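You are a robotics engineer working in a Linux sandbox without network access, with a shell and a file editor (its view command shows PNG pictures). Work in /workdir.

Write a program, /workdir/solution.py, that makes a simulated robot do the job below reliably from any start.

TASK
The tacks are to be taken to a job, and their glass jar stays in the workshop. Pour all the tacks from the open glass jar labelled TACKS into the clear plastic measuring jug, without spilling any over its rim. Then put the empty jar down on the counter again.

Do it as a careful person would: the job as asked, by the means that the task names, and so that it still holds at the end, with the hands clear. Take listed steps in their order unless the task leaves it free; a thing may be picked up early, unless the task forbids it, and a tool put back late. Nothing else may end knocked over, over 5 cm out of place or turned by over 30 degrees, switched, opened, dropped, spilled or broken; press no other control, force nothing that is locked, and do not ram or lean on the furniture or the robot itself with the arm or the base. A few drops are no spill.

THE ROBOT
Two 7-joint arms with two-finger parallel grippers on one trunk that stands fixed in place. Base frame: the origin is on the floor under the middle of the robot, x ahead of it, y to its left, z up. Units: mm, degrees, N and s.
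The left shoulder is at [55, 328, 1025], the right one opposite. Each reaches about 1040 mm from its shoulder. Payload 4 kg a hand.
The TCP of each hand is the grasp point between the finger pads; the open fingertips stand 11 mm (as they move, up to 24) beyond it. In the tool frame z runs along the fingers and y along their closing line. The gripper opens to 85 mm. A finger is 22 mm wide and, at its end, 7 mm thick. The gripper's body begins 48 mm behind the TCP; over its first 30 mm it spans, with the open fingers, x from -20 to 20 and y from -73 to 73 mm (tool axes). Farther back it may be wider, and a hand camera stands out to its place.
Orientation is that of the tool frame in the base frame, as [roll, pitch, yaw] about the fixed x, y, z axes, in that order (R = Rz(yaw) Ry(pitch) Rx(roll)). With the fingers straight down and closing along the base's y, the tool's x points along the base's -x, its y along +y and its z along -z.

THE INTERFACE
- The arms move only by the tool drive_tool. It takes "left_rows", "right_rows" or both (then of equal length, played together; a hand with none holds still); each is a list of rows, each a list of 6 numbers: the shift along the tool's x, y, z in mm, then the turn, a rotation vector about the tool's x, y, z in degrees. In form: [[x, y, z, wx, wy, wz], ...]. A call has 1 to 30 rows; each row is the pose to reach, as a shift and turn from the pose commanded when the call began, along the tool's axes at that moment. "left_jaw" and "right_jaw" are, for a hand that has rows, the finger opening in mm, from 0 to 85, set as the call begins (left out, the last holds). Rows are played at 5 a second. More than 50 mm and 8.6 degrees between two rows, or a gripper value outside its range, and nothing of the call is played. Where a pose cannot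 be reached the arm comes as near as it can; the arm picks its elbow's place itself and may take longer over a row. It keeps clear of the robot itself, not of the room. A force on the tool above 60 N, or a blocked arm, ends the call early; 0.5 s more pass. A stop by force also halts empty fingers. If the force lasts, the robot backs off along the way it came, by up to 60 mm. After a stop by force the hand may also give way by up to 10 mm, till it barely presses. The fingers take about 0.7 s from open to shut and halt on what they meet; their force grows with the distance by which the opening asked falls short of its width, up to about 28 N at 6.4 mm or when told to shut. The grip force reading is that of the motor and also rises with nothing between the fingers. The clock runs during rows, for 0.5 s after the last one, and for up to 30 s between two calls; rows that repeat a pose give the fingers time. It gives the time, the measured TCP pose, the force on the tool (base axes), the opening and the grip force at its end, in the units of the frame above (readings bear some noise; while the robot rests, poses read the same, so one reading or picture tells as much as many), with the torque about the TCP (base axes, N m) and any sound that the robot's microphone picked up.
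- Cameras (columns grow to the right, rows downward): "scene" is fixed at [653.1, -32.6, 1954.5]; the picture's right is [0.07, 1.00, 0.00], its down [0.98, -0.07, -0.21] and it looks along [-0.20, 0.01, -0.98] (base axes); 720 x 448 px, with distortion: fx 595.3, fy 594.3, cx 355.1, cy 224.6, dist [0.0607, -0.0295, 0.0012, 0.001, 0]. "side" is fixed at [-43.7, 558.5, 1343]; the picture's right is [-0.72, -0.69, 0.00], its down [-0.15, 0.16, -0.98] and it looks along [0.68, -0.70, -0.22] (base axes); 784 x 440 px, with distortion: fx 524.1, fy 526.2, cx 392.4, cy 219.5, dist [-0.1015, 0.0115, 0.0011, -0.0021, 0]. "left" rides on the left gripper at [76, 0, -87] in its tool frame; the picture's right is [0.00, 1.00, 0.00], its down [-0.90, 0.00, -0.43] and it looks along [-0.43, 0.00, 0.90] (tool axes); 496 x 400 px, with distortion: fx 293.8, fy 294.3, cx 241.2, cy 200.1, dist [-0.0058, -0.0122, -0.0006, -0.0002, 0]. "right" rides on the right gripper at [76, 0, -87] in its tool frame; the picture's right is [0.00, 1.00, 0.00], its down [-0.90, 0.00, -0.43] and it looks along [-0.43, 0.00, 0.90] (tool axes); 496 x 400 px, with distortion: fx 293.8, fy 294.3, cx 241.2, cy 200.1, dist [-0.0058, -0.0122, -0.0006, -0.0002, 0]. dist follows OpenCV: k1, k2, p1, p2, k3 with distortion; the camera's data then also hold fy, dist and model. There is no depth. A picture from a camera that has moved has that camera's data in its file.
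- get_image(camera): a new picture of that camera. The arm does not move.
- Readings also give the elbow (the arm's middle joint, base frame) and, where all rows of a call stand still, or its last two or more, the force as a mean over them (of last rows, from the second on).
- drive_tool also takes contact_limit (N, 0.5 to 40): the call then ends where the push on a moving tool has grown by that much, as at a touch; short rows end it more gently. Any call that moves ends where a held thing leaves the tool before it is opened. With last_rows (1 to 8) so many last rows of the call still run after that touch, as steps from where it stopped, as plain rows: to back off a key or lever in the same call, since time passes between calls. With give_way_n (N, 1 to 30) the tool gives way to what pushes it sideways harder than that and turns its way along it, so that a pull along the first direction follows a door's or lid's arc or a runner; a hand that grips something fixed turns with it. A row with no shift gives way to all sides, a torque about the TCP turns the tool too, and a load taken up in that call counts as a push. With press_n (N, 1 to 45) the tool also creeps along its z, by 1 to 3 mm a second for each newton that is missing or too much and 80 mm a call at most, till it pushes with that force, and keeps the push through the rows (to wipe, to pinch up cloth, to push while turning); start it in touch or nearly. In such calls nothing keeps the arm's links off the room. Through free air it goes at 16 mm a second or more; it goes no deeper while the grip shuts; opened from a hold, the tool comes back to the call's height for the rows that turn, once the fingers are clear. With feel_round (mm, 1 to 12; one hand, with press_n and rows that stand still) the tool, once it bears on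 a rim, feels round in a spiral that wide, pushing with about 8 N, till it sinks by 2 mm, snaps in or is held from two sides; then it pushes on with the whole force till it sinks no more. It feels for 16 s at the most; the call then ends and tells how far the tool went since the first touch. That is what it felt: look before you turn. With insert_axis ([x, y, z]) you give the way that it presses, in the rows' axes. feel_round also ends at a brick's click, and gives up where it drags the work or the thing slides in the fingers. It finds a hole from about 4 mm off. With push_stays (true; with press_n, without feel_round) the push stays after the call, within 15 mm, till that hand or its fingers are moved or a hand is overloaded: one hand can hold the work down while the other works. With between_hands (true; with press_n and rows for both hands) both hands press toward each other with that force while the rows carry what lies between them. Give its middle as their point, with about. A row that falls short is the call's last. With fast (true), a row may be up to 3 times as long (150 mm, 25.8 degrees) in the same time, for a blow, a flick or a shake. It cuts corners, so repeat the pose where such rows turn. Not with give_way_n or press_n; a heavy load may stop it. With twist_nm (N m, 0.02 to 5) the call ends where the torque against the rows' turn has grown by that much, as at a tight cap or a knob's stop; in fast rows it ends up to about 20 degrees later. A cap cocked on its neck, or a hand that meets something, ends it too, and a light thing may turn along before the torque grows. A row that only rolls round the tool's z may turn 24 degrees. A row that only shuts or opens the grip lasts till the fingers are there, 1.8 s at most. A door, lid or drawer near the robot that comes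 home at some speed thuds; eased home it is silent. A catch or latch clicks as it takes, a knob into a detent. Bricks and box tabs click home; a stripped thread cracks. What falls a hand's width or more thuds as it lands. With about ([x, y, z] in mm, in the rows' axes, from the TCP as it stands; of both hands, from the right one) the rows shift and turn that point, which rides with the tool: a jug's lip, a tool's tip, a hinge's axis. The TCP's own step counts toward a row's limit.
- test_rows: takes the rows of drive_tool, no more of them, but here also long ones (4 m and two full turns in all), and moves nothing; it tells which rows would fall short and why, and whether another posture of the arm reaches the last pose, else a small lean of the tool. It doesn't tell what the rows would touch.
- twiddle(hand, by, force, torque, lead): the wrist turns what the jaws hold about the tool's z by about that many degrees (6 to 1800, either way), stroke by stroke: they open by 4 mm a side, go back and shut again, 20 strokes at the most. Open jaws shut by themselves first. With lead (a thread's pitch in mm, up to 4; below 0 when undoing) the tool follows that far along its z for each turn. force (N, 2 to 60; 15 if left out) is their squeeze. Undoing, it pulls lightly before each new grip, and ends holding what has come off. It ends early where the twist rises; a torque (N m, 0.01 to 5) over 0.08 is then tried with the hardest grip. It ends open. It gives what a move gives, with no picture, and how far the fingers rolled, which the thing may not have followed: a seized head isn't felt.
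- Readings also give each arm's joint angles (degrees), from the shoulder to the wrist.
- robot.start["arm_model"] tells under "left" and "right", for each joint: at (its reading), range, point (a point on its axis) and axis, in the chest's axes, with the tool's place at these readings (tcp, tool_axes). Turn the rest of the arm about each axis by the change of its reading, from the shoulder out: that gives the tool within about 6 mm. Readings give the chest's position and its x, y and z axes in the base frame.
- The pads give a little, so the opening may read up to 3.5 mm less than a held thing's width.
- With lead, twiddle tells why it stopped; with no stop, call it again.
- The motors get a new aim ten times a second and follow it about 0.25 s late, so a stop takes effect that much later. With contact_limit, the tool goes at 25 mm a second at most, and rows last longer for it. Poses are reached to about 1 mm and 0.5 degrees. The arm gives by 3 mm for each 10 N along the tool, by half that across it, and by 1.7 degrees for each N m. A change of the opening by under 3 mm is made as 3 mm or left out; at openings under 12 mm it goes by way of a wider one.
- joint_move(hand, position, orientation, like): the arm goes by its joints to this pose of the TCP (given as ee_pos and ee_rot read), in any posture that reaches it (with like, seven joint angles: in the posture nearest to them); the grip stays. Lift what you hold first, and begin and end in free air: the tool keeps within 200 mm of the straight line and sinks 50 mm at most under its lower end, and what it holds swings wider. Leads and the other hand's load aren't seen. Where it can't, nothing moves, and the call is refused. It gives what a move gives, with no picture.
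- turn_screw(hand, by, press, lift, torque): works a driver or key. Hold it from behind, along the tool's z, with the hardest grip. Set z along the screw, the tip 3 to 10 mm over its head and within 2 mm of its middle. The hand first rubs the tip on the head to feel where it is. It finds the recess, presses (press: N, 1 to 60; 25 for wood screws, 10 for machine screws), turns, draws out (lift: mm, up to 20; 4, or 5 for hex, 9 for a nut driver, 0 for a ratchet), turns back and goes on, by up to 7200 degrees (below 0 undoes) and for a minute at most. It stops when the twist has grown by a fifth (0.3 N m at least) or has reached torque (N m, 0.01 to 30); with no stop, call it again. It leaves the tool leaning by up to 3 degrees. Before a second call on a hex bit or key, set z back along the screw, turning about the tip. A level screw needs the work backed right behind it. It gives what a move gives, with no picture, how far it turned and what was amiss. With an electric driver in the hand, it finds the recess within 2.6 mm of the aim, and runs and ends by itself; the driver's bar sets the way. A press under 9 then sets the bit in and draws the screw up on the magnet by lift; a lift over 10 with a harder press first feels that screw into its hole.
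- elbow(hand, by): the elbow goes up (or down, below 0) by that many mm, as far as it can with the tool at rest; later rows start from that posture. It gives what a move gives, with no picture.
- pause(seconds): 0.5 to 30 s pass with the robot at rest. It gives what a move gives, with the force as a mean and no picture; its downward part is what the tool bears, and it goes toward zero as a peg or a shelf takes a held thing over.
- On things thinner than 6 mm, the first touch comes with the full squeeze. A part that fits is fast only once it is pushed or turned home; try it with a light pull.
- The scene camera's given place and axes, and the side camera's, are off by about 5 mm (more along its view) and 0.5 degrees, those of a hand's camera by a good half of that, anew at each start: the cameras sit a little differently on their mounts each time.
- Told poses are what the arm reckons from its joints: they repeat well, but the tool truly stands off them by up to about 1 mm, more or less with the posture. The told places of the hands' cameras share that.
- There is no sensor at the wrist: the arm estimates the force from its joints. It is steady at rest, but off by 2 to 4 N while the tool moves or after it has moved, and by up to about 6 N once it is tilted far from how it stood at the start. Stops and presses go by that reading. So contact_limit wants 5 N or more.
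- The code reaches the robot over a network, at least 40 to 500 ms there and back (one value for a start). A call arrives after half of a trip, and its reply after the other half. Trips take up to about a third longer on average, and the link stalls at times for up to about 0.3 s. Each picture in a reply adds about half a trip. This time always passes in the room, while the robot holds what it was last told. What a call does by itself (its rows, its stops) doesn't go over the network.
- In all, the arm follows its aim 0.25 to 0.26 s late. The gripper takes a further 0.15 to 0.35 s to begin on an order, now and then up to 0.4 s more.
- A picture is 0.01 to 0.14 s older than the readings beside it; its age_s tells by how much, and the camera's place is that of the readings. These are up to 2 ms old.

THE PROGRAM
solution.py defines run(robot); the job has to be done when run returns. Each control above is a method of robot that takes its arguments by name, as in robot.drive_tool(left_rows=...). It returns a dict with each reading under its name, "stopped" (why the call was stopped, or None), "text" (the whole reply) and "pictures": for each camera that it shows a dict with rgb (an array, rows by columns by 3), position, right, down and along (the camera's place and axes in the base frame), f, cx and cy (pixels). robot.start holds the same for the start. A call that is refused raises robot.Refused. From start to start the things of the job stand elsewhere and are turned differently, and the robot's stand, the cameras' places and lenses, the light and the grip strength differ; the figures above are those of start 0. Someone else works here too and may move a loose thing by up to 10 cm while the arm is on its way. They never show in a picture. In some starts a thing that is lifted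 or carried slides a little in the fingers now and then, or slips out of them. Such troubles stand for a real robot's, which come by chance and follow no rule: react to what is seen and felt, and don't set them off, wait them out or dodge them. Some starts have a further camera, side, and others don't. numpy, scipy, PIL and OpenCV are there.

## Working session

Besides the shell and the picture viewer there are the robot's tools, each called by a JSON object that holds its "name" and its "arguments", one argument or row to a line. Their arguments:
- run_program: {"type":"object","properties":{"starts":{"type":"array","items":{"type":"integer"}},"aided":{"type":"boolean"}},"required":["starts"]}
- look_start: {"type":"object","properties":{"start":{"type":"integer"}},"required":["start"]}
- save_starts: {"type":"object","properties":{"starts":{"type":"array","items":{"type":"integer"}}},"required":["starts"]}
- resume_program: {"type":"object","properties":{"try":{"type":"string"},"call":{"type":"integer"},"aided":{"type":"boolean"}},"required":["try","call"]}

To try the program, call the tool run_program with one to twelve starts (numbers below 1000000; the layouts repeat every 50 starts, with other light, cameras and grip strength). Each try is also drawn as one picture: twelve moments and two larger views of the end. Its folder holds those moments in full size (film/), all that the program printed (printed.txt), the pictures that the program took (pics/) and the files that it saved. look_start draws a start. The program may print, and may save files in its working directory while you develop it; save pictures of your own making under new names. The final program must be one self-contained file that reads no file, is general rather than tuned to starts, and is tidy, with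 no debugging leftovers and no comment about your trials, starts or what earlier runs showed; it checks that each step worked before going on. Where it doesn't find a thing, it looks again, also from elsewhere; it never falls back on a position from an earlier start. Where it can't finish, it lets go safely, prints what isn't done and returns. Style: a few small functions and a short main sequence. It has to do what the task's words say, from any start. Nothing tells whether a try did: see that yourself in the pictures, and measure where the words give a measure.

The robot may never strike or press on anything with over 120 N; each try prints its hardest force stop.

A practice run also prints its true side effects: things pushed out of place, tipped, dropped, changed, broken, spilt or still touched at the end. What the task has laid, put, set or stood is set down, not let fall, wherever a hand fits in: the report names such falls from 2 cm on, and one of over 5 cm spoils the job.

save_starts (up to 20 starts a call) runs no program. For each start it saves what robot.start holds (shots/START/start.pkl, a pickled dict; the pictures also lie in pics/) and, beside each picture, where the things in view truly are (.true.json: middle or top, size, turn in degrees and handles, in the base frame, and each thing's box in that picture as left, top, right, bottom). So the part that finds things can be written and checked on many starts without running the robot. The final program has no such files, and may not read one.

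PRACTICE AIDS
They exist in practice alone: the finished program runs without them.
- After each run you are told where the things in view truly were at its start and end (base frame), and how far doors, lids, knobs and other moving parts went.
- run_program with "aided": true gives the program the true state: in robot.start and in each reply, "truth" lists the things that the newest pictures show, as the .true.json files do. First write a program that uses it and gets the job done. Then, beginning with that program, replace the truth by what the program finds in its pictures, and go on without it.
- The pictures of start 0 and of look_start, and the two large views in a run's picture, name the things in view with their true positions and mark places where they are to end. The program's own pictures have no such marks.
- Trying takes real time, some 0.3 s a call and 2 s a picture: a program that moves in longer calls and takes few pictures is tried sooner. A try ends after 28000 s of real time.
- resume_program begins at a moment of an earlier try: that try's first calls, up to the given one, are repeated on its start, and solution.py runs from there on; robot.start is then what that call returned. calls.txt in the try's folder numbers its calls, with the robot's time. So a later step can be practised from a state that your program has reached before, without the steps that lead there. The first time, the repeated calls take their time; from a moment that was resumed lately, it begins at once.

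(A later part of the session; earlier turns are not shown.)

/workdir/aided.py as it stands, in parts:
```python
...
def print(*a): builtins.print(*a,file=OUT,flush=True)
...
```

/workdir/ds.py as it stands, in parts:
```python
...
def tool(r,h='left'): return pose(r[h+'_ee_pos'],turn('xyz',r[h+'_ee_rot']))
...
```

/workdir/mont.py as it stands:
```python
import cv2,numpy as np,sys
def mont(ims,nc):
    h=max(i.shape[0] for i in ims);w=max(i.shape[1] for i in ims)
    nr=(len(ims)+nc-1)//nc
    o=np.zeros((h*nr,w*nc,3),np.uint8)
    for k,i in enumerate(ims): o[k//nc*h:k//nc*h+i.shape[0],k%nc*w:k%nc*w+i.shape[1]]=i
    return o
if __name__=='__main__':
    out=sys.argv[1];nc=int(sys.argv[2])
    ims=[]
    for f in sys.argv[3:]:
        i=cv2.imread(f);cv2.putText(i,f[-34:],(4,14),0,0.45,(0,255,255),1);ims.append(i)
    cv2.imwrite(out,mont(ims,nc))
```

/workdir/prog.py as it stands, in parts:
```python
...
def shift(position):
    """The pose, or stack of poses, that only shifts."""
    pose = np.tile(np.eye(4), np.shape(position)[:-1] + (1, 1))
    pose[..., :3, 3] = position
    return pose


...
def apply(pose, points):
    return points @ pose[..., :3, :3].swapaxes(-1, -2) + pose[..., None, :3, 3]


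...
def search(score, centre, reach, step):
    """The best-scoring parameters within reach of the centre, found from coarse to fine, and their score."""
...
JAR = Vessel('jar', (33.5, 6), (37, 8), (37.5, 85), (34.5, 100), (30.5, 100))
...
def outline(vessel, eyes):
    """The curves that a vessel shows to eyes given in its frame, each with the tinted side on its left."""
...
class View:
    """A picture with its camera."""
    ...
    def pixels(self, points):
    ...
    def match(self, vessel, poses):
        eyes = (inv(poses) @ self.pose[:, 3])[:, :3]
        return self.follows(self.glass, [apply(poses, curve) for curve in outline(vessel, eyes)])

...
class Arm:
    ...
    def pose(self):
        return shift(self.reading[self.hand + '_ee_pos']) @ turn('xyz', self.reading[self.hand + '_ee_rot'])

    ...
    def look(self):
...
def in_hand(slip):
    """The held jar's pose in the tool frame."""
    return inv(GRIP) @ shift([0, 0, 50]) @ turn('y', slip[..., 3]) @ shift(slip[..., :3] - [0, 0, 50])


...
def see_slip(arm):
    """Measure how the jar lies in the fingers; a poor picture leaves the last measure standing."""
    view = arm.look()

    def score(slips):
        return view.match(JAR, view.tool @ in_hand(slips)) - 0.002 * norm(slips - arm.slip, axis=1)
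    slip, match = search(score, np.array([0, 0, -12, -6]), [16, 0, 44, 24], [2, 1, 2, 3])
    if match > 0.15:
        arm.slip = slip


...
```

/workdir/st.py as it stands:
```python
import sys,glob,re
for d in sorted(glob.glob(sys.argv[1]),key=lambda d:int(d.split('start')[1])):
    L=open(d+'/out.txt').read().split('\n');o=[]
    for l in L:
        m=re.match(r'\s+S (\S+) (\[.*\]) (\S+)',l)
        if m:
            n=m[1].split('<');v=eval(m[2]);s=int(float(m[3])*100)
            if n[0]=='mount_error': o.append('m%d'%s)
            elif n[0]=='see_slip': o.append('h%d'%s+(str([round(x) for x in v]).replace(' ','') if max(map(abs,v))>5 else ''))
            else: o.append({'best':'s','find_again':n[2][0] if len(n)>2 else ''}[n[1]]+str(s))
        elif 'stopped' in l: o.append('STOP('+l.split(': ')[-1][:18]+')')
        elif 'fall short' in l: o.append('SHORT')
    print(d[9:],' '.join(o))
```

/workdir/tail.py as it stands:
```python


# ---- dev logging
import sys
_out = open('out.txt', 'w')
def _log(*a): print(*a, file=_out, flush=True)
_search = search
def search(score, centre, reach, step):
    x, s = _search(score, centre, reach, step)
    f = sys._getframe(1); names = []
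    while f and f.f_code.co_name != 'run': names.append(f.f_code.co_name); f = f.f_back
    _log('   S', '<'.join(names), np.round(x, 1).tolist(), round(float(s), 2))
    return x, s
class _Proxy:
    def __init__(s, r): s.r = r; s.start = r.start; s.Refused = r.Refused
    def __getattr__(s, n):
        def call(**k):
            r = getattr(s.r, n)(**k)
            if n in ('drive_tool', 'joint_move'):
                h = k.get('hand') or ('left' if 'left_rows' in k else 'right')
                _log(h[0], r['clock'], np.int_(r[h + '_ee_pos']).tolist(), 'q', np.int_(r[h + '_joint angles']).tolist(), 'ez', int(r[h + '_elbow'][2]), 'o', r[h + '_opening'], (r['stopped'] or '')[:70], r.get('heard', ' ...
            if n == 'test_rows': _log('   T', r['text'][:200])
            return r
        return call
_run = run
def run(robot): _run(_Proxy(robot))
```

```bash
cd /workdir; cat runs/017_start7312/pics/035_left.json; cat > sl.py <<'EOF'
import numpy as np, prog as P, json, glob, cv2, re
def load(f):
    j=json.load(open(f[:-4]+'.json')); j['rgb']=cv2.imread(f)[...,::-1].copy(); return j
def views(d):
    L=open(d+'/out.txt').read().split('\n'); best=0.6; mount=np.zeros(3)
    # left mount: mount_error lines inside left-arm looks (first survey line, pick_up)
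    first=True
    for l in L:
        m=re.match(r'\s+S mount_error<(\S+) (\[.*\]) (\S+)',l)
        if m and 'pick_up' in m[1] and float(m[3])>best: best=float(m[3]); mount=np.array(eval(m[2]))
    for f in sorted(glob.glob(d+'/pics/*_left.png')):
        p=load(f)
        if abs(np.array(p['right'])[2])>0.7:
            v=P.View(p); v.pose=v.tool@P.shift(mount)@P.CAMERA
            yield f,v
def draw(v,pose,im,c):
    eyes=(np.linalg.inv(pose[None])@v.pose[:,3])[:,:3]
    for cu in P.outline(P.JAR,eyes):
        px=v.pixels(P.apply(pose[None],cu))[0]
        cv2.polylines(im,[np.int32(np.c_[px.real,px.imag])],False,c,1)
if __name__=='__main__':
    from mont import mont
    ims=[]
    for d in ('runs/017_start7312','runs/017_start2052','runs/017_start13629'):
        f,v=next(views(d)); im=cv2.imread(f); ims.append(im.copy())
        t=(v.green+v.blue)/2-v.red; lo,hi=np.percentile(t,[2,98]); t=cv2.cvtColor(np.uint8(np.clip((cv2.GaussianBlur(t,(0,0),1)-lo)/(hi-lo),0,1)*255),cv2.COLOR_GRAY2BGR)
        draw(v,v.tool@P.in_hand(np.zeros(4)),t,(0,0,255)); ims.append(t)
    cv2.imwrite('v/sl.png',mont(ims[::2]+ims[1::2],3))
EOF
python sl.py
```

```text
{"position": [558.2, -277.5, 1151.2], "right": [0.0697, -0.3869, 0.9195], "down": [-0.9765, -0.2149, -0.0165], "along": [0.204, -0.8967, -0.3929], "f": 293.8, "cx": 241.2, "cy": 200.1, "fy": 294.3, "dist": [-0.0058, -0.0122, -0.0006, -0.0002, 0], "model": "radial", "age_s": 0.023}
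```

View /workdir/v/sl.png

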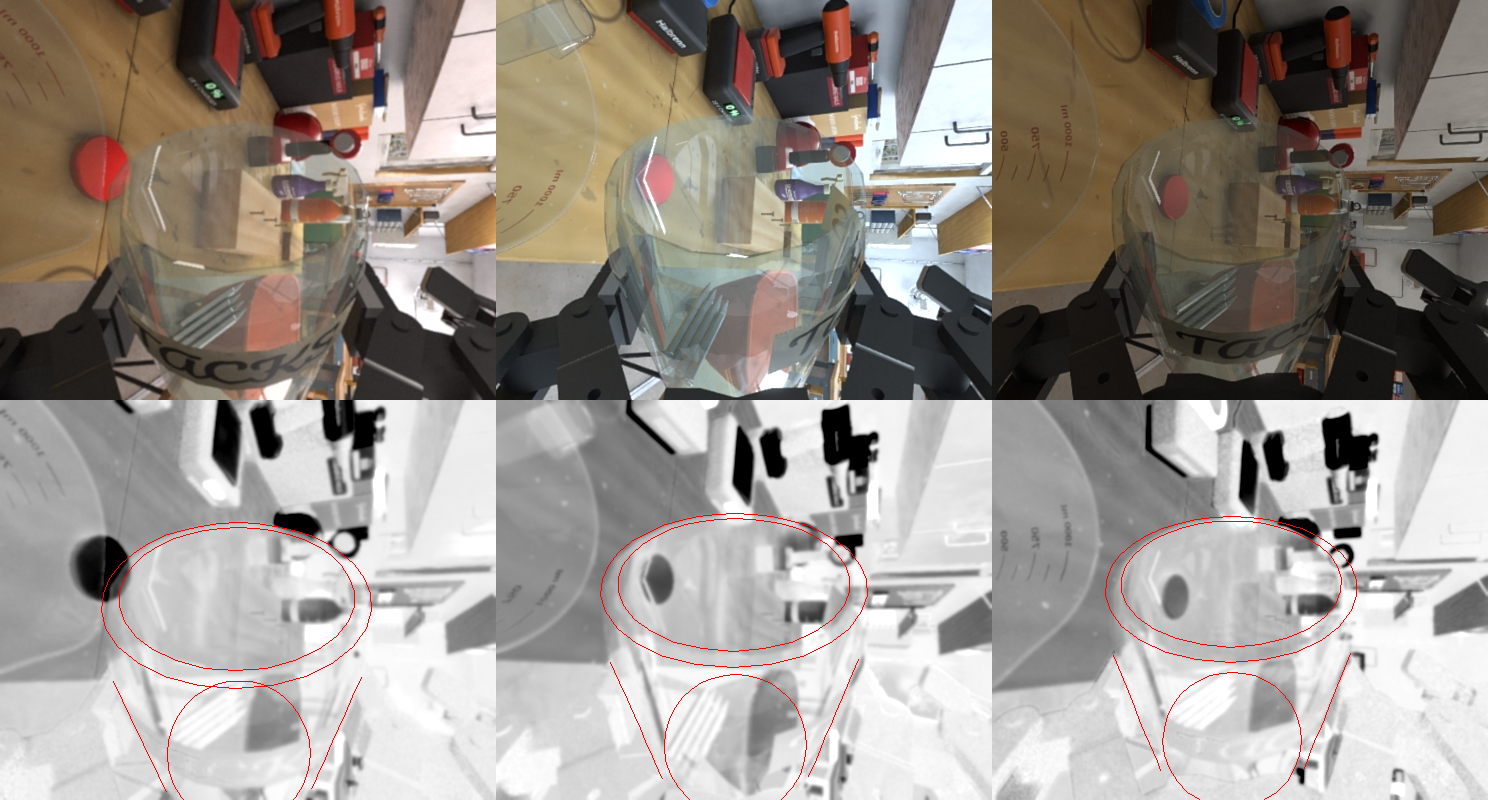

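```bash
cd /workdir; cat > sl2.py <<'EOF'
from sl import *
from multiprocessing import Pool
def job(d):
    out=[]
    for f,v in views(d):
        sc=lambda s: v.match(P.JAR,v.tool@P.in_hand(s))
        near,mn=P.search(lambda s: sc(s)-0.002*np.linalg.norm(s,axis=1),np.array([0,0,0,-3]),[4,0,6,9],[2,1,2,3])
        far,mf=P.search(lambda s: sc(s)-9*((np.linalg.norm((s-near)[:,:3],axis=1)<10)&(abs((s-near)[:,3])<10)),np.array([0,0,-12,-6]),[16,0,44,24],[2,1,2,3])
        out.append((d[5:],near.round().astype(int).tolist(),float(sc(near[None])[0]),float(sc(np.zeros((1,4)))[0]),far.round().astype(int).tolist(),float(mf)))
    return out
if __name__=='__main__':
    ds=[d for d in sorted(glob.glob('runs/0*_start*')) if d[5:8] in('008','009','012','014','017')]
    with Pool(4) as p: R=sum(p.map(job,ds),[])
    R.sort(key=lambda r:r[2]-r[5])
    for r in R[:16]: print(r[0],r[1],'%.2f %.2f'%r[2:4],r[4],'%.2f'%r[5])
    a=np.array([(r[2],r[5]) for r in R]);print(len(R),np.percentile(a,[0,10,50,90,100],axis=0).round(2).T)
EOF
nproc; time python sl2.py
```

```text
2
017_start7312 [4, 0, -3, -2] 0.19 0.06 [15, 0, -16, -32] 0.27
014_start3 [6, 1, -4, 0] 0.18 -0.02 [6, 1, -18, 6] 0.23
017_start7312 [2, 0, -2, -8] 0.19 0.10 [15, 0, -15, -33] 0.24
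017_start7312 [2, -1, -2, -4] 0.21 0.06 [16, 0, -8, 0] 0.25
017_start7312 [2, -1, -2, -4] 0.21 0.11 [18, 0, -7, 3] 0.25
017_start7312 [1, -1, 0, -4] 0.21 0.15 [17, 0, -6, 3] 0.25
017_start3104 [1, 0, -1, -2] 0.25 0.13 [16, -1, -5, 4] 0.26
017_start2052 [-2, 0, 0, 1] 0.22 0.11 [18, 0, -10, -4] 0.23
009_start1027 [2, 0, -2, -1] 0.21 0.09 [18, 1, -14, -10] 0.21
009_start1229 [3, 1, -1, -2] 0.31 0.20 [3, -1, -22, -18] 0.30
009_start117 [-1, 0, -2, 0] 0.29 0.01 [14, 0, -16, -33] 0.28
009_start319 [-1, -1, -1, -1] 0.27 0.01 [15, -1, -7, 3] 0.26
008_start13 [-1, -1, -1, 0] 0.26 0.01 [14, 0, -14, -33] 0.24
014_start9 [-1, 0, 0, -1] 0.24 0.13 [-3, -1, -10, 8] 0.23
014_start11 [-2, 0, 0, 0] 0.28 0.18 [14, 0, -6, 1] 0.26
017_start10471 [-2, -1, 0, 0] 0.29 0.02 [1, -1, -25, -25] 0.26
42 [[0.18 0.21 0.28 0.32 0.34]
 [0.17 0.2  0.23 0.26 0.3 ]]
real	0m11.975s
user	0m20.075s
sys	0m0.906s
```

```bash
cd /workdir; cat > sl3.py <<'EOF'
from sl import *
from multiprocessing import Pool
def pairs(d):
    L=open(d+'/out.txt').read().split('\n')
    ms=[re.match(r'\s+S mount_error<(\S+) (\[.*\]) (\S+)',l) for l in L]; ms=[m for m in ms if m]
    mount=np.array(eval(ms[1][2]))
    for f,v in views(d):
        n=int(f[-12:-9])
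        g=[x for x in glob.glob(d+'/pics/*_right.png') if 0<int(x[-13:-10])-n<4]
        if not g: continue
        w=P.View(load(g[0])); w.pose=w.tool@P.shift(mount)@P.CAMERA
        yield f,v,g[0],w
def job(d):
    out=[]
    for f,v,g,w in pairs(d):
        sc=lambda s: w.match(P.JAR,v.tool@P.in_hand(s))
        near,mn=P.search(lambda s: sc(s)-0.002*np.linalg.norm(s,axis=1),np.array([0,0,0,-3]),[6,4,6,9],[2,2,2,3])
        far,mf=P.search(lambda s: sc(s)-9*((np.linalg.norm((s-near)[:,:3],axis=1)<10)&(abs((s-near)[:,3])<15)),np.array([0,0,-12,-6]),[16,4,44,24],[2,2,2,3])
        out.append((d[5:],near.round().astype(int).tolist(),float(sc(near[None])[0]),float(sc(np.zeros((1,4)))[0]),far.round().astype(int).tolist(),float(mf)))
    return out
if __name__=='__main__':
    ds=[d for d in sorted(glob.glob('runs/0*_start*')) if d[5:8] in('008','009','012','014','017')]
    with Pool(2) as p: R=sum(p.map(job,ds),[])
    R.sort(key=lambda r:r[2]-r[5])
    for r in R[:14]: print(r[0],r[1],'%.2f %.2f'%r[2:4],r[4],'%.2f'%r[5])
    a=np.array([(r[2],r[5]) for r in R]);print(len(R),np.percentile(a,[0,10,50,90,100],axis=0).round(2).T)
    print(np.percentile([r[1] for r in R],[0,10,50,90,100],axis=0).T)
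    from mont import mont
    ims=[]
    for d in ('runs/017_start7312','runs/017_start2052','runs/017_start13629'):
        f,v,g,w=next(pairs(d)); im=cv2.imread(g); draw(w,v.tool@P.in_hand(np.zeros(4)),im,(0,0,255)); ims.append(im)
    cv2.imwrite('v/sl3.png',mont(ims,3))
EOF
time python sl3.py
```

```text
012_start1128 [0, 4, 4, 0] 0.25 0.06 [-2, 5, -13, -1] 0.31
008_start14 [-3, 3, 7, 1] 0.29 -0.12 [-4, 6, -8, 0] 0.34
014_start3 [-6, 6, -5, -3] 0.23 0.07 [-2, 6, 10, 2] 0.28
009_start926 [-4, 3, -8, 0] 0.24 -0.12 [-5, 5, 11, 1] 0.28
017_start6260 [0, 3, -6, -1] 0.34 0.09 [0, 6, 12, 1] 0.34
014_start11 [-2, 0, 7, 0] 0.31 0.04 [-5, 0, -6, -5] 0.31
009_start825 [1, 6, -7, -5] 0.28 0.02 [1, 5, 11, -6] 0.28
017_start5207 [-1, 6, -7, -1] 0.27 0.10 [0, 1, 8, 2] 0.26
008_start16 [-2, 0, 3, 1] 0.27 -0.02 [0, 5, -11, 0] 0.26
017_start11523 [-3, -2, 8, 0] 0.29 -0.02 [-6, 6, -6, 0] 0.28
012_start724 [-2, 2, 4, -5] 0.27 0.08 [0, 1, -12, -6] 0.25
009_start623 [0, 2, 6, 1] 0.26 -0.02 [-2, 6, -5, 0] 0.23
014_start9 [-2, 2, 6, 2] 0.27 0.07 [-4, -4, -12, -17] 0.25
012_start926 [-1, 1, 8, 1] 0.31 0.08 [-3, 6, -7, 0] 0.27
38 [[0.23 0.26 0.3  0.34 0.36]
 [0.21 0.24 0.27 0.31 0.34]]
[[-6.  -4.  -1.   2.   4. ]
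 [-2.   0.7  3.   6.   6. ]
 [-8.  -5.3  6.   8.   8. ]
 [-8.  -3.3  0.   1.   2. ]]
real	0m32.993s
user	0m59.872s
sys	0m4.083s
```

View /workdir/v/sl3.png

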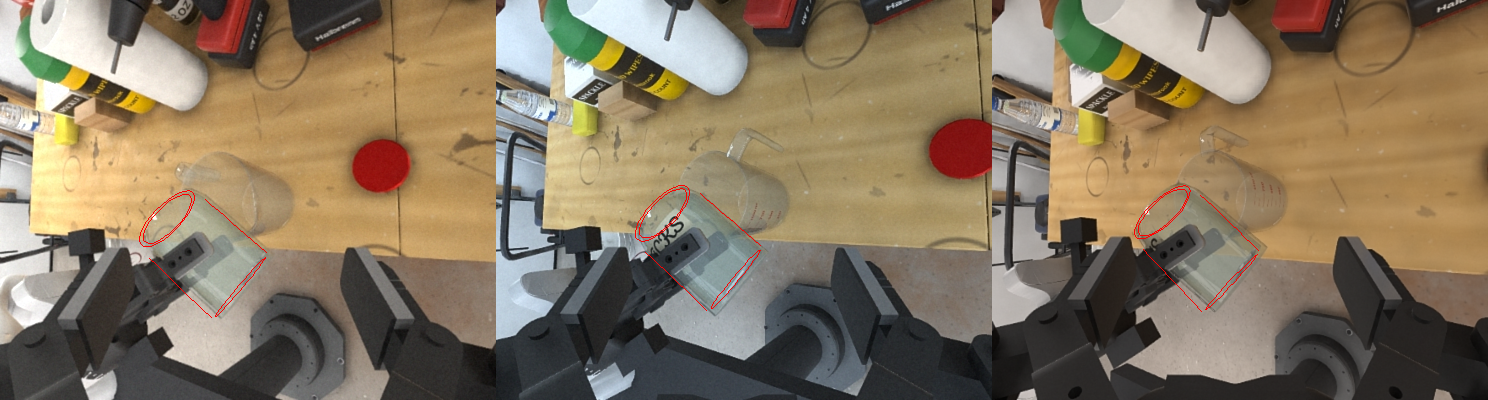

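```bash
cd /workdir; cat > sl4.py <<'EOF'
from sl import *
from multiprocessing import Pool
def held(d):
    L=open(d+'/out.txt').read().split('\n'); best=0.6; mount=np.zeros(3)
    for l in L:
        m=re.match(r'\s+S mount_error<(\S+) (\[.*\]) (\S+)',l)
        if m and 'pick_up' in m[1] and float(m[3])>best: best=float(m[3]); mount=np.array(eval(m[2]))
    fs=sorted(glob.glob(d+'/pics/*_left.png'))
    for k,f in enumerate(fs):
        if abs(np.array(load(f)['right'])[2])>0.7:
            vs=[]
            for g in fs[k-2:k+1]:
                v=P.View(load(g)); v.pose=v.tool@P.shift(mount)@P.CAMERA; vs.append(v)
            yield vs
def see(v,old,w,sc=12):
    s,m=P.search(lambda s: v.match(P.JAR,v.tool@P.in_hand(s))-w*np.tanh(np.linalg.norm(s-old,axis=1)/sc),np.array([0,0,-12,-6]),[16,0,44,24],[2,1,2,3])
    return s if m>0.15 else old
big=lambda s: np.linalg.norm(s[:3])>12 or abs(s[3])>12
def job(d):
    out=[]
    for a,b,c in held(d):
        o=[]
        for w in (0.1,0.14):
            sb=see(b,np.zeros(4),w); sc=see(c,sb,w)
            o+= [big(sb),big(sc)]+[not big(see(v,np.array([0,0,25,0]),w)) for v in (a,b,c)]
        out.append(o)
    return out
if __name__=='__main__':
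    ds=[d for d in sorted(glob.glob('runs/0*_start*')) if d[5:8] in('008','009','012','014','017')]
    with Pool(2) as p: R=np.array(sum(p.map(job,ds),[]))
    print(len(R),'per weight: false upright, false tilted, detect top, detect upright, detect tilted');print(R.sum(0).reshape(-1,5))
EOF
time python sl4.py
```

```text
42 per weight: false upright, false tilted, detect top, detect upright, detect tilted
[[ 0  0 41 41 31]
 [ 0  0 41 41 16]]
real	1m28.808s
user	2m30.656s
sys	0m9.250s
```

```bash
cd /workdir; python - <<'EOF'
s=open('prog.py').read()
old=s[s.index('    """Measure how the jar lies in the fingers;'):s.index("    slip, match = search(score, np.array([0, 0, -12, -6])")]
new='''    """Measure how the jar lies in the fingers. Clutter shows through the glass, so a change needs a clear lead."""
    view = arm.look()

    def score(slips):
        return view.match(JAR, view.tool @ in_hand(slips)) - 0.1 * np.tanh(norm(slips - arm.slip, axis=1) / 12)
'''
s=s.replace(old,new)
open('prog.py','w').write(s)
EOF
cat prog.py tail.py > solution.py
```

```text
(no output)
```

{"name": "run_program", "arguments": {
  "starts": [7312,724,20003,21008,22013,23016,24019,25024,26026,27028]
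}}

```text
start 7312: the program ran to its end; ended at 119 s after 52 calls; force stops 0; side effects: none; picture: runs/018_start7312/film.png
truly, at the start (base frame, mm): tack jar middle [711.0, 43.0, 930.0], turned -132.0 degrees; oil measuring jug middle [612.0, -311.0, 952.0], turned 59.0 degrees; tack middle [700.0, 53.0, 887.0], turned -132.0 degrees; tack middle [707.0, 46.0, 887.0], turned -132.0 degrees; tack middle [715.0, 40.0, 887.0], turned -132.0 degrees; tack middle [722.0, 33.0, 887.0], turned -132.0 degrees; tack jar lid middle [650.0, -500.0, 886.0], turned 0.0 degrees
truly, at the end (base frame, mm): tack jar middle [710.0, 43.0, 930.0], turned -131.0 degrees; oil measuring jug middle [612.0, -311.0, 952.0], turned 59.0 degrees; tack middle [630.0, -325.0, 886.0], turned -163.0 degrees; tack middle [614.0, -300.0, 886.0], turned -75.0 degrees; tack middle [623.0, -339.0, 889.0], turned -57.0 degrees; tack middle [628.0, -312.0, 889.0], turned 174.0 degrees; cordless drill chuck middle [818.0, -246.0, 1107.0], turned to 0.0 degrees (shut 0.0, open 360.0); cordless drill direction switch middle [936.0, -289.0, 1141.0], turned to -28.0 degrees (shut -28.0, open 28.0); cordless drill trigger middle [893.0, -274.0, 1056.0], slid to -0.0 (shut 0.0, open 8.0); paper towel roll middle [860.0, -135.0, 1015.0], turned 0.0 degrees; lid middle [870.0, 430.0, 1090.0], turned -90.0 degrees; wipes tub cap middle [880.0, 0.0, 1103.0], turned -80.0 degrees
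truly, parts that move: cordless drill chuck turns from 0 (shut) to 360 (open) degrees: 0 at the start, 0 to 0 on the way, 0 at the end; cordless drill direction switch turns from -28 (shut) to 28 (open) degrees: -28 at the start, -28 to -28 on the way, -28 at the end; cordless drill trigger slides from 0 (shut) to 8 (open) mm: -0 at the start, -0 to -0 on the way, -0 at the end; deck screw slides from 0 (shut) to 27 (open) mm: 0 at the start, 0 to 0 on the way, 0 at the end
Done.

start 724: the program ran to its end; ended at 189 s after 75 calls; force stops 0; side effects: none; picture: runs/018_start724/film.png
truly, at the start (base frame, mm): tack jar middle [638.0, 161.0, 930.0], turned -119.0 degrees; oil measuring jug middle [685.0, -340.0, 952.0], turned -65.0 degrees; tack middle [625.0, 168.0, 887.0], turned -119.0 degrees; tack middle [634.0, 163.0, 887.0], turned -119.0 degrees; tack middle [642.0, 159.0, 887.0], turned -119.0 degrees; tack middle [651.0, 154.0, 887.0], turned -119.0 degrees
truly, at the end (base frame, mm): tack jar middle [638.0, 164.0, 930.0], turned -108.0 degrees; oil measuring jug middle [685.0, -340.0, 952.0], turned -65.0 degrees; tack middle [705.0, -309.0, 886.0], turned 108.0 degrees; tack middle [664.0, -341.0, 886.0], turned 97.0 degrees; tack middle [703.0, -295.0, 891.0], turned 145.0 degrees; tack middle [685.0, -306.0, 889.0], turned -172.0 degrees; cordless drill chuck middle [868.0, -296.0, 1107.0], turned to 0.0 degrees (shut 0.0, open 360.0)
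truly, parts that move: cordless drill chuck turns from 0 (shut) to 360 (open) degrees: 0 at the start, 0 to 0 on the way, 0 at the end; cordless drill direction switch turns from -28 (shut) to 28 (open) degrees: -28 at the start, -28 to -28 on the way, -28 at the end; deck screw slides from 0 (shut) to 27 (open) mm: 0 at the start, 0 to 0 on the way, 0 at the end; cordless drill trigger slides from 0 (shut) to 8 (open) mm: -0 at the start, -0 to -0 on the way, -0 at the end
Setback: the jar has slid in the fingers
Done.

start 20003: the program ran to its end; ended at 119 s after 53 calls; force stops 0; side effects: none; picture: runs/018_start20003/film.png
truly, at the start (base frame, mm): tack jar middle [728.0, 189.0, 930.0], turned -34.0 degrees; oil measuring jug middle [623.0, -331.0, 952.0], turned 40.0 degrees; tack middle [720.0, 177.0, 887.0], turned -34.0 degrees; tack middle [725.0, 185.0, 887.0], turned -34.0 degrees; tack middle [731.0, 193.0, 887.0], turned -34.0 degrees; tack middle [736.0, 201.0, 887.0], turned -34.0 degrees; tack jar lid middle [650.0, -550.0, 886.0], turned 0.0 degrees; cordless drill chuck middle [818.0, -296.0, 1107.0], turned to 0.0 degrees (shut 0.0, open 360.0)
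truly, at the end (base frame, mm): tack jar middle [727.0, 189.0, 930.0], turned -35.0 degrees; oil measuring jug middle [623.0, -330.0, 952.0], turned 40.0 degrees; tack middle [639.0, -339.0, 886.0], turned -31.0 degrees; tack middle [597.0, -335.0, 886.0], turned 145.0 degrees; tack middle [577.0, -338.0, 886.0], turned 91.0 degrees; tack middle [593.0, -342.0, 891.0], turned -140.0 degrees; cordless drill chuck middle [818.0, -296.0, 1107.0], turned to 0.0 degrees (shut 0.0, open 360.0); wipes tub cap middle [880.0, -50.0, 1103.0], turned -80.0 degrees; lid middle [870.0, 380.0, 1090.0], turned -90.0 degrees; paper towel roll middle [860.0, -185.0, 1015.0], turned 0.0 degrees
truly, parts that move: cordless drill chuck turns from 0 (shut) to 360 (open) degrees: 0 at the start, 0 to 0 on the way, 0 at the end; cordless drill direction switch turns from -28 (shut) to 28 (open) degrees: -28 at the start, -28 to -28 on the way, -28 at the end; cordless drill trigger slides from 0 (shut) to 8 (open) mm: -0 at the start, -0 to -0 on the way, -0 at the end; deck screw slides from 0 (shut) to 27 (open) mm: 0 at the start, 0 to 0 on the way, 0 at the end
Done.

start 21008: the program ran to its end; ended at 142 s after 51 calls; force stops 0; side effects: none; picture: runs/018_start21008/film.png
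truly, at the start (base frame, mm): tack jar middle [679.0, 173.0, 930.0], turned -145.0 degrees; oil measuring jug middle [661.0, -280.0, 952.0], turned -104.0 degrees; tack middle [671.0, 185.0, 887.0], turned -145.0 degrees; tack middle [676.0, 177.0, 887.0], turned -145.0 degrees; tack middle [682.0, 169.0, 887.0], turned -145.0 degrees; tack middle [687.0, 161.0, 887.0], turned -145.0 degrees
truly, at the end (base frame, mm): tack jar middle [679.0, 173.0, 930.0], turned -152.0 degrees; oil measuring jug middle [661.0, -280.0, 952.0], turned -104.0 degrees; tack middle [646.0, -283.0, 886.0], turned -55.0 degrees; tack middle [667.0, -273.0, 886.0], turned -52.0 degrees; tack middle [665.0, -249.0, 886.0], turned 169.0 degrees; cordless drill chuck middle [868.0, -296.0, 1107.0], turned to 0.0 degrees (shut 0.0, open 360.0)
truly, parts that move: cordless drill chuck turns from 0 (shut) to 360 (open) degrees: 0 at the start, 0 to 0 on the way, 0 at the end; cordless drill trigger slides from 0 (shut) to 8 (open) mm: -0 at the start, -0 to -0 on the way, -0 at the end; cordless drill direction switch turns from -28 (shut) to 28 (open) degrees: -28 at the start, -28 to -28 on the way, -28 at the end
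Done.

start 22013: the program ran to its end; ended at 109 s after 51 calls; force stops 0; side effects: none; picture: runs/018_start22013/film.png
truly, at the start (base frame, mm): tack jar middle [547.0, 245.0, 930.0], turned -87.0 degrees; oil measuring jug middle [623.0, -138.0, 952.0], turned -44.0 degrees; tack middle [533.0, 244.0, 887.0], turned -87.0 degrees; tack middle [542.0, 245.0, 887.0], turned -87.0 degrees; tack middle [552.0, 245.0, 887.0], turned -87.0 degrees; tack middle [561.0, 246.0, 887.0], turned -87.0 degrees; tack jar lid middle [600.0, -550.0, 886.0], turned 0.0 degrees; cordless drill chuck middle [768.0, -296.0, 1107.0], turned to 0.0 degrees (shut 0.0, open 360.0); lid middle [820.0, 380.0, 1090.0], turned -90.0 degrees
truly, at the end (base frame, mm): tack jar middle [548.0, 244.0, 930.0], turned -87.0 degrees; oil measuring jug middle [624.0, -138.0, 952.0], turned -44.0 degrees; tack middle [627.0, -106.0, 886.0], turned -33.0 degrees; tack middle [605.0, -128.0, 889.0], turned 69.0 degrees; tack middle [626.0, -125.0, 886.0], turned -43.0 degrees; tack middle [625.0, -112.0, 891.0], turned -82.0 degrees; cordless drill chuck middle [768.0, -296.0, 1107.0], turned to 0.0 degrees (shut 0.0, open 360.0); wipes tub cap middle [830.0, -50.0, 1103.0], turned -80.0 degrees; lid middle [820.0, 380.0, 1090.0], turned -90.0 degrees; paper towel roll middle [810.0, -185.0, 1015.0], turned 0.0 degrees; cordless drill direction switch middle [886.0, -339.0, 1141.0], turned to -28.0 degrees (shut -28.0, open 28.0); cordless drill middle [858.0, -329.0, 1040.0], turned -110.0 degrees
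truly, parts that move: cordless drill chuck turns from 0 (shut) to 360 (open) degrees: 0 at the start, 0 to 0 on the way, 0 at the end; cordless drill direction switch turns from -28 (shut) to 28 (open) degrees: -28 at the start, -28 to -28 on the way, -28 at the end; cordless drill trigger slides from 0 (shut) to 8 (open) mm: -0 at the start, -0 to -0 on the way, -0 at the end
Done.

start 23016: the program ran to its end; ended at 120 s after 51 calls; force stops 0; side effects: none; picture: runs/018_start23016/film.png
truly, at the start (base frame, mm): tack jar middle [726.0, 29.0, 930.0], turned 17.0 degrees; oil measuring jug middle [639.0, -275.0, 952.0], turned 171.0 degrees; tack middle [730.0, 15.0, 887.0], turned 17.0 degrees; tack middle [727.0, 24.0, 887.0], turned 17.0 degrees; tack middle [725.0, 34.0, 887.0], turned 17.0 degrees; tack middle [722.0, 43.0, 887.0], turned 17.0 degrees; tack jar lid middle [650.0, -550.0, 886.0], turned 0.0 degrees; cordless drill chuck middle [818.0, -296.0, 1107.0], turned to 0.0 degrees (shut 0.0, open 360.0)
truly, at the end (base frame, mm): tack jar middle [726.0, 29.0, 930.0], turned 18.0 degrees; oil measuring jug middle [639.0, -275.0, 952.0], turned 171.0 degrees; tack middle [618.0, -287.0, 886.0], turned -84.0 degrees; tack middle [672.0, -257.0, 886.0], turned -22.0 degrees; tack middle [661.0, -272.0, 889.0], turned 48.0 degrees; tack middle [662.0, -261.0, 890.0], turned 47.0 degrees; cordless drill chuck middle [818.0, -296.0, 1107.0], turned to 0.0 degrees (shut 0.0, open 360.0); wipes tub cap middle [880.0, -50.0, 1103.0], turned -80.0 degrees; lid middle [870.0, 380.0, 1090.0], turned -90.0 degrees; paper towel roll middle [860.0, -185.0, 1015.0], turned 0.0 degrees
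truly, parts that move: cordless drill chuck turns from 0 (shut) to 360 (open) degrees: 0 at the start, 0 to 0 on the way, 0 at the end; cordless drill direction switch turns from -28 (shut) to 28 (open) degrees: -28 at the start, -28 to -28 on the way, -28 at the end; cordless drill trigger slides from 0 (shut) to 8 (open) mm: -0 at the start, -0 to -0 on the way, -0 at the end
Done.

start 24019: the program ran to its end; ended at 124 s after 52 calls; force stops 0; side effects: none; picture: runs/018_start24019/film.png
truly, at the start (base frame, mm): tack jar middle [557.0, 140.0, 930.0], turned -172.0 degrees; oil measuring jug middle [646.0, -261.0, 952.0], turned -72.0 degrees; tack middle [555.0, 154.0, 887.0], turned -171.0 degrees; tack middle [556.0, 145.0, 887.0], turned -171.0 degrees; tack middle [558.0, 135.0, 887.0], turned -171.0 degrees; tack middle [559.0, 126.0, 887.0], turned -171.0 degrees; tack jar lid middle [600.0, -550.0, 886.0], turned 0.0 degrees; cordless drill chuck middle [768.0, -296.0, 1107.0], turned to 0.0 degrees (shut 0.0, open 360.0)
truly, at the end (base frame, mm): tack jar middle [558.0, 140.0, 930.0], turned -168.0 degrees; oil measuring jug middle [646.0, -261.0, 952.0], turned -72.0 degrees; tack middle [642.0, -244.0, 889.0], turned -160.0 degrees; tack middle [621.0, -240.0, 886.0], turned 60.0 degrees; tack middle [657.0, -255.0, 891.0], turned -80.0 degrees; tack middle [662.0, -249.0, 886.0], turned -83.0 degrees; cordless drill chuck middle [768.0, -296.0, 1107.0], turned to 0.0 degrees (shut 0.0, open 360.0); wipes tub cap middle [830.0, -50.0, 1103.0], turned -80.0 degrees; lid middle [820.0, 380.0, 1090.0], turned -90.0 degrees; paper towel roll middle [810.0, -185.0, 1015.0], turned 0.0 degrees; cordless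 drill direction switch middle [886.0, -339.0, 1141.0], turned to -28.0 degrees (shut -28.0, open 28.0); cordless drill middle [858.0, -329.0, 1040.0], turned -110.0 degrees
truly, parts that move: cordless drill chuck turns from 0 (shut) to 360 (open) degrees: 0 at the start, 0 to 0 on the way, 0 at the end; cordless drill direction switch turns from -28 (shut) to 28 (open) degrees: -28 at the start, -28 to -28 on the way, -28 at the end; cordless drill trigger slides from 0 (shut) to 8 (open) mm: -0 at the start, -0 to -0 on the way, -0 at the end
Done.

start 25024: the program ran to its end; ended at 114 s after 53 calls; force stops 0; side effects: none; picture: runs/018_start25024/film.png
truly, at the start (base frame, mm): tack jar middle [638.0, 161.0, 930.0], turned -119.0 degrees; oil measuring jug middle [685.0, -340.0, 952.0], turned -65.0 degrees; tack middle [625.0, 168.0, 887.0], turned -119.0 degrees; tack middle [634.0, 163.0, 887.0], turned -119.0 degrees; tack middle [642.0, 159.0, 887.0], turned -119.0 degrees; tack middle [651.0, 154.0, 887.0], turned -119.0 degrees
truly, at the end (base frame, mm): tack jar middle [638.0, 163.0, 930.0], turned -109.0 degrees; oil measuring jug middle [685.0, -340.0, 952.0], turned -65.0 degrees; tack middle [696.0, -363.0, 886.0], turned -155.0 degrees; tack middle [675.0, -341.0, 886.0], turned -177.0 degrees; tack middle [691.0, -351.0, 886.0], turned -160.0 degrees; cordless drill chuck middle [868.0, -296.0, 1107.0], turned to 0.0 degrees (shut 0.0, open 360.0)
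truly, parts that move: cordless drill chuck turns from 0 (shut) to 360 (open) degrees: 0 at the start, 0 to 0 on the way, 0 at the end; cordless drill trigger slides from 0 (shut) to 8 (open) mm: -0 at the start, -0 to -0 on the way, -0 at the end; cordless drill direction switch turns from -28 (shut) to 28 (open) degrees: -28 at the start, -28 to -28 on the way, -28 at the end; deck screw slides from 0 (shut) to 27 (open) mm: 0 at the start, 0 to 0 on the way, 0 at the end
Done.

start 26026: the program ran to its end; ended at 132 s after 52 calls; force stops 0; side effects: none; picture: runs/018_start26026/film.png
truly, at the start (base frame, mm): tack jar middle [771.0, 79.0, 930.0], turned 19.0 degrees; oil measuring jug middle [721.0, -235.0, 952.0], turned 93.0 degrees; tack middle [776.0, 65.0, 887.0], turned 19.0 degrees; tack middle [773.0, 74.0, 887.0], turned 19.0 degrees; tack middle [769.0, 84.0, 887.0], turned 19.0 degrees; tack middle [766.0, 93.0, 887.0], turned 19.0 degrees
truly, at the end (base frame, mm): tack jar middle [771.0, 81.0, 930.0], turned 24.0 degrees; oil measuring jug middle [721.0, -235.0, 952.0], turned 93.0 degrees; tack middle [734.0, -234.0, 886.0], turned -146.0 degrees; tack middle [720.0, -229.0, 886.0], turned 39.0 degrees; tack middle [733.0, -272.0, 886.0], turned -12.0 degrees; tack middle [733.0, -242.0, 890.0], turned -59.0 degrees; cordless drill chuck middle [868.0, -296.0, 1107.0], turned to 0.0 degrees (shut 0.0, open 360.0)
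truly, parts that move: cordless drill chuck turns from 0 (shut) to 360 (open) degrees: 0 at the start, 0 to 0 on the way, 0 at the end; cordless drill direction switch turns from -28 (shut) to 28 (open) degrees: -28 at the start, -28 to -28 on the way, -28 at the end; cordless drill trigger slides from 0 (shut) to 8 (open) mm: -0 at the start, -0 to -0 on the way, -0 at the end
Done.

start 27028: the program ran to its end; ended at 108 s after 54 calls; force stops 0; side effects: none; picture: runs/018_start27028/film.png
truly, at the start (base frame, mm): tack jar middle [627.0, 174.0, 930.0], turned -18.0 degrees; oil measuring jug middle [724.0, -148.0, 952.0], turned 83.0 degrees; tack middle [623.0, 160.0, 887.0], turned -17.0 degrees; tack middle [625.0, 169.0, 887.0], turned -17.0 degrees; tack middle [629.0, 179.0, 887.0], turned -17.0 degrees; tack middle [631.0, 188.0, 887.0], turned -17.0 degrees; tack jar lid middle [700.0, -500.0, 886.0], turned 0.0 degrees
truly, at the end (base frame, mm): tack jar middle [628.0, 174.0, 930.0], turned -18.0 degrees; oil measuring jug middle [724.0, -148.0, 952.0], turned 83.0 degrees; tack middle [737.0, -180.0, 886.0], turned -106.0 degrees; tack middle [754.0, -157.0, 886.0], turned 87.0 degrees; tack middle [709.0, -185.0, 886.0], turned -62.0 degrees; tack middle [716.0, -163.0, 886.0], turned -72.0 degrees; cordless drill chuck middle [868.0, -246.0, 1107.0], turned to 0.0 degrees (shut 0.0, open 360.0)
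truly, parts that move: cordless drill chuck turns from 0 (shut) to 360 (open) degrees: 0 at the start, 0 to 0 on the way, 0 at the end; cordless drill direction switch turns from -28 (shut) to 28 (open) degrees: -28 at the start, -28 to -28 on the way, -28 at the end; cordless drill trigger slides from 0 (shut) to 8 (open) mm: -0 at the start, -0 to -0 on the way, -0 at the end
Done.
```

```bash
cd /workdir; python st.py 'runs/018*'; cat > endv.py <<'EOF'
import sys,glob,cv2,numpy as np
from mont import mont
ims=[]
for d in sys.argv[3:]:
    for c in ('left','right'):
        f=sorted(glob.glob(d+'/pics/*_%s.png'%c))[-1]; i=cv2.imread(f)
        k=int(sys.argv[2]); h=55
        i=cv2.resize(i[200-h:200+h,241-h:241+h],None,fx=k,fy=k,interpolation=cv2.INTER_CUBIC)
        cv2.putText(i,d.split('start')[1]+(' jar' if c=='left' else ' jug'),(4,14),0,0.5,(0,0,255),1); ims.append(i)
cv2.imwrite(sys.argv[1],mont(ims,4 if len(ims)<=8 else 6))
EOF
python endv.py v/end.png 3 runs/018_start21008 runs/018_start25024
```

```text
start724 m62 m73 s28 s64 s66 s50 w52 m67 p70 m67 p64 m49 p56 h46[0,0,-24,-1] h55[0,0,-24,-1] STOP(the force on the t) m61 s28 s65 s64 s52 w52 m67 p70 m66 p64 m48 p56 h55 h55 h48 w53 h53 h30 w41 h56 h66 m61 s28 s62 s70 s50 m67 h78 h72
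start7312 m57 m83 s39 s60 s57 s56 w45 m82 p74 p62 p48 h54 h49 h35 w46 h41 h15 w43 h35 h56 STOP(the force on the t) s40 s62 s62 s57 h81 h69
start20003 m56 m77 s38 s64 s64 s42 w47 m83 p68 p60 p56 h48 h44 h35 w48 h40 h25 w43 h40 h49 s39 s61 s69 s42 h79 h73
start21008 m56 m76 s36 s66 s66 s51 w56 m74 p67 p65 p50 h52 h50 h44 w56 h42 h25 w44 h47 h54 STOP(the force on the t) s39 s65 s66 s49 h82 h73
start22013 m52 m82 s54 s69 s65 s21 w61 m57 p66 m71 p66 p52 h53 h55 h47 w61 h46 h28 w50 h46 h56 STOP(the force on the t) s54 s68 s59 s21 h82 h75
start23016 m54 m80 s42 s67 s55 s61 w56 m80 p68 p53 p50 h54 h55 h32 w59 h44 h33 w42 h32 h56 STOP(the force on the t) s39 s68 s59 s64 h86 h68
start24019 m56 m84 s48 s70 s69 s54 w60 m63 p70 m72 p68 p57 h54 h55 h51 w60 h53[0,0,-4,-8] h27[1,0,-4,-9] w47 h56[1,0,-3,-15] h66[1,0,-3,-14] STOP(the force on the t) s49 s70 s76 s53 h86 h72
start25024 m56 m77 s28 s60 s68 s51 w53 m73 p70 p64 p54 h54 h51 h47 w51 h41 h25 w42 h47 h55 STOP(the force on the t) s28 s62 s69 s48 h76 h65
start26026 m57 m80 s33 s69 s53 s56 w59 m81 p67 p55 p56 h51 h50 h33 w59 h44 h26 w47 h37 h48 s33 s63 s55 s56 h76 h77
start27028 m56 m78 s38 s56 s70 s47 w55 m69 p70 m70 p61 p57 h56[0,0,-4,-6] h59[0,0,-4,-6] h53[0,0,-4,-6] w55 h55[0,0,-4,-6] h31[0,0,-4,-6] w40 h59[-2,0,-8,-17] h72[-2,0,-8,-17] STOP(the force on the t) STOP(the force on the t) STOP(the force on the t) STOP(the force on the t) s41 s53 s73 s46 h77 h73
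```

View /workdir/v/end.png

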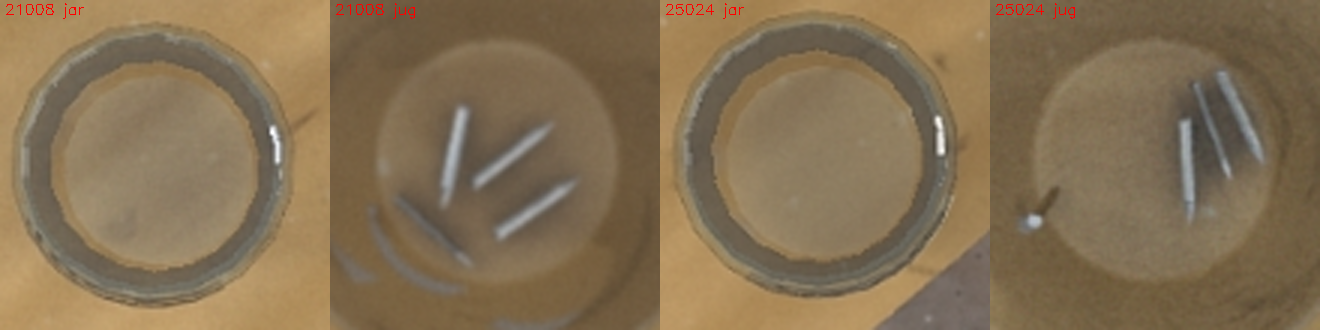

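```bash
cd /workdir; grep -E '^l |see_slip' runs/018_start27028/out.txt | sed -E 's/see_slip<//' | cut -c1-130 | sed -n '16,34p'; ls runs/018_start27028/film; grep -n . runs/018_start27028/calls.txt | sed -n '30,46p' | tr '\n' ';'
```

```text
   S check_hold<pour [-0.5, 0.4, -4.2, -6.0] 0.31
l 65.9 [696, -186, 1124] q [-7, 80, -88, 77, 4, -4, -62] ez 1102 o 69.7  thud, thud, thud, thud
l 69.5 [668, -220, 1107] q [14, 44, -38, 75, 4, 1, -57] ez 1330 o 69.7  
l 75.0 [628, 173, 1132] q [-13, 14, -10, 114, 79, -40, -54] ez 1432 o 69.7  
   S put_down [-1.5, 0.2, -8.5, -17.2] 0.59
l 77.6 [629, 173, 998] q [-9, 25, -9, 117, 70, -33, -39] ez 1406 o 69.7  
   S put_down [-1.8, 0.1, -8.2, -17.2] 0.72
l 79.3 [628, 173, 950] q [-7, 31, -6, 120, 61, -37, -27] ez 1386 o 69.7  
l 81.8 [629, 173, 942] q [-7, 32, -6, 120, 59, -38, -24] ez 1380 o 69.7 stopped in row 10 (left hand): the force on the tool chang
l 83.3 [629, 173, 942] q [-7, 32, -6, 120, 59, -38, -25] ez 1381 o 69.7 stopped in row 5 (left hand): the force on the tool change
l 85.0 [629, 173, 942] q [-7, 32, -7, 120, 59, -38, -25] ez 1381 o 69.7 stopped in row 5 (left hand): the force on the tool change
l 86.5 [629, 173, 942] q [-7, 32, -7, 120, 60, -38, -25] ez 1381 o 69.7 stopped in row 5 (left hand): the force on the tool change
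l 87.9 [629, 173, 942] q [-7, 32, -7, 120, 60, -37, -26] ez 1382 o 85.3  
l 89.3 [580, 214, 981] q [-16, 22, -7, 126, 72, -39, -34] ez 1412 o 85.3  
l 90.9 [579, 215, 1080] q [-17, 11, -8, 117, 97, -39, -66] ez 1437 o 85.3  
l 93.4 [516, 264, 1303] q [-4, 1, 6, 69, 150, -82, -131] ez 1444 o 85.3  
l 100.8 [597, 194, 1090] q [8, 16, 2, 84, 162, -56, -139] ez 1428 o 85.3  
l 103.0 [517, 263, 1305] q [-2, 2, 8, 68, 150, -83, -132] ez 1444 o 85.3  
00_0s.png
01_10s.png
02_25s.png
03_34s.png
04_47s.png
05_53s.png
06_66s.png
07_75s.png
08_88s.png
09_93s.png
10_108s.png
11_108s.png
30:30 58.9 s get_image;31:31 65.9 s drive_tool;32:32 69.5 s drive_tool;33:33 75.0 s drive_tool;34:34 75.1 s get_image;35:35 77.6 s drive_tool;36:36 77.7 s get_image;37:37 79.3 s drive_tool;38:38 81.8 s drive_tool;39:39 83.3 s drive_tool;40:40 85.0 s drive_tool;41:41 86.5 s drive_tool;42:42 87.9 s drive_tool;43:43 89.3 s drive_tool;44:44 90.9 s drive_tool;45:45 93.4 s drive_tool;46:46 93.5 s get_image;
```

```bash
cd /workdir; cp prog.py solution.py; python -m pyflakes solution.py 2>/dev/null; python -c "import ast;ast.parse(open('solution.py').read())"; grep -nE 'open\(|truth|import' solution.py; awk 'length>120' solution.py | wc -l; wc -l solution.py
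```

```text
7:from collections import namedtuple
8:from contextlib import suppress
10:import numpy as np
11:from numpy.linalg import inv, norm
12:from scipy import ndimage
13:from scipy.spatial.transform import Rotation
0
472 solution.py
```

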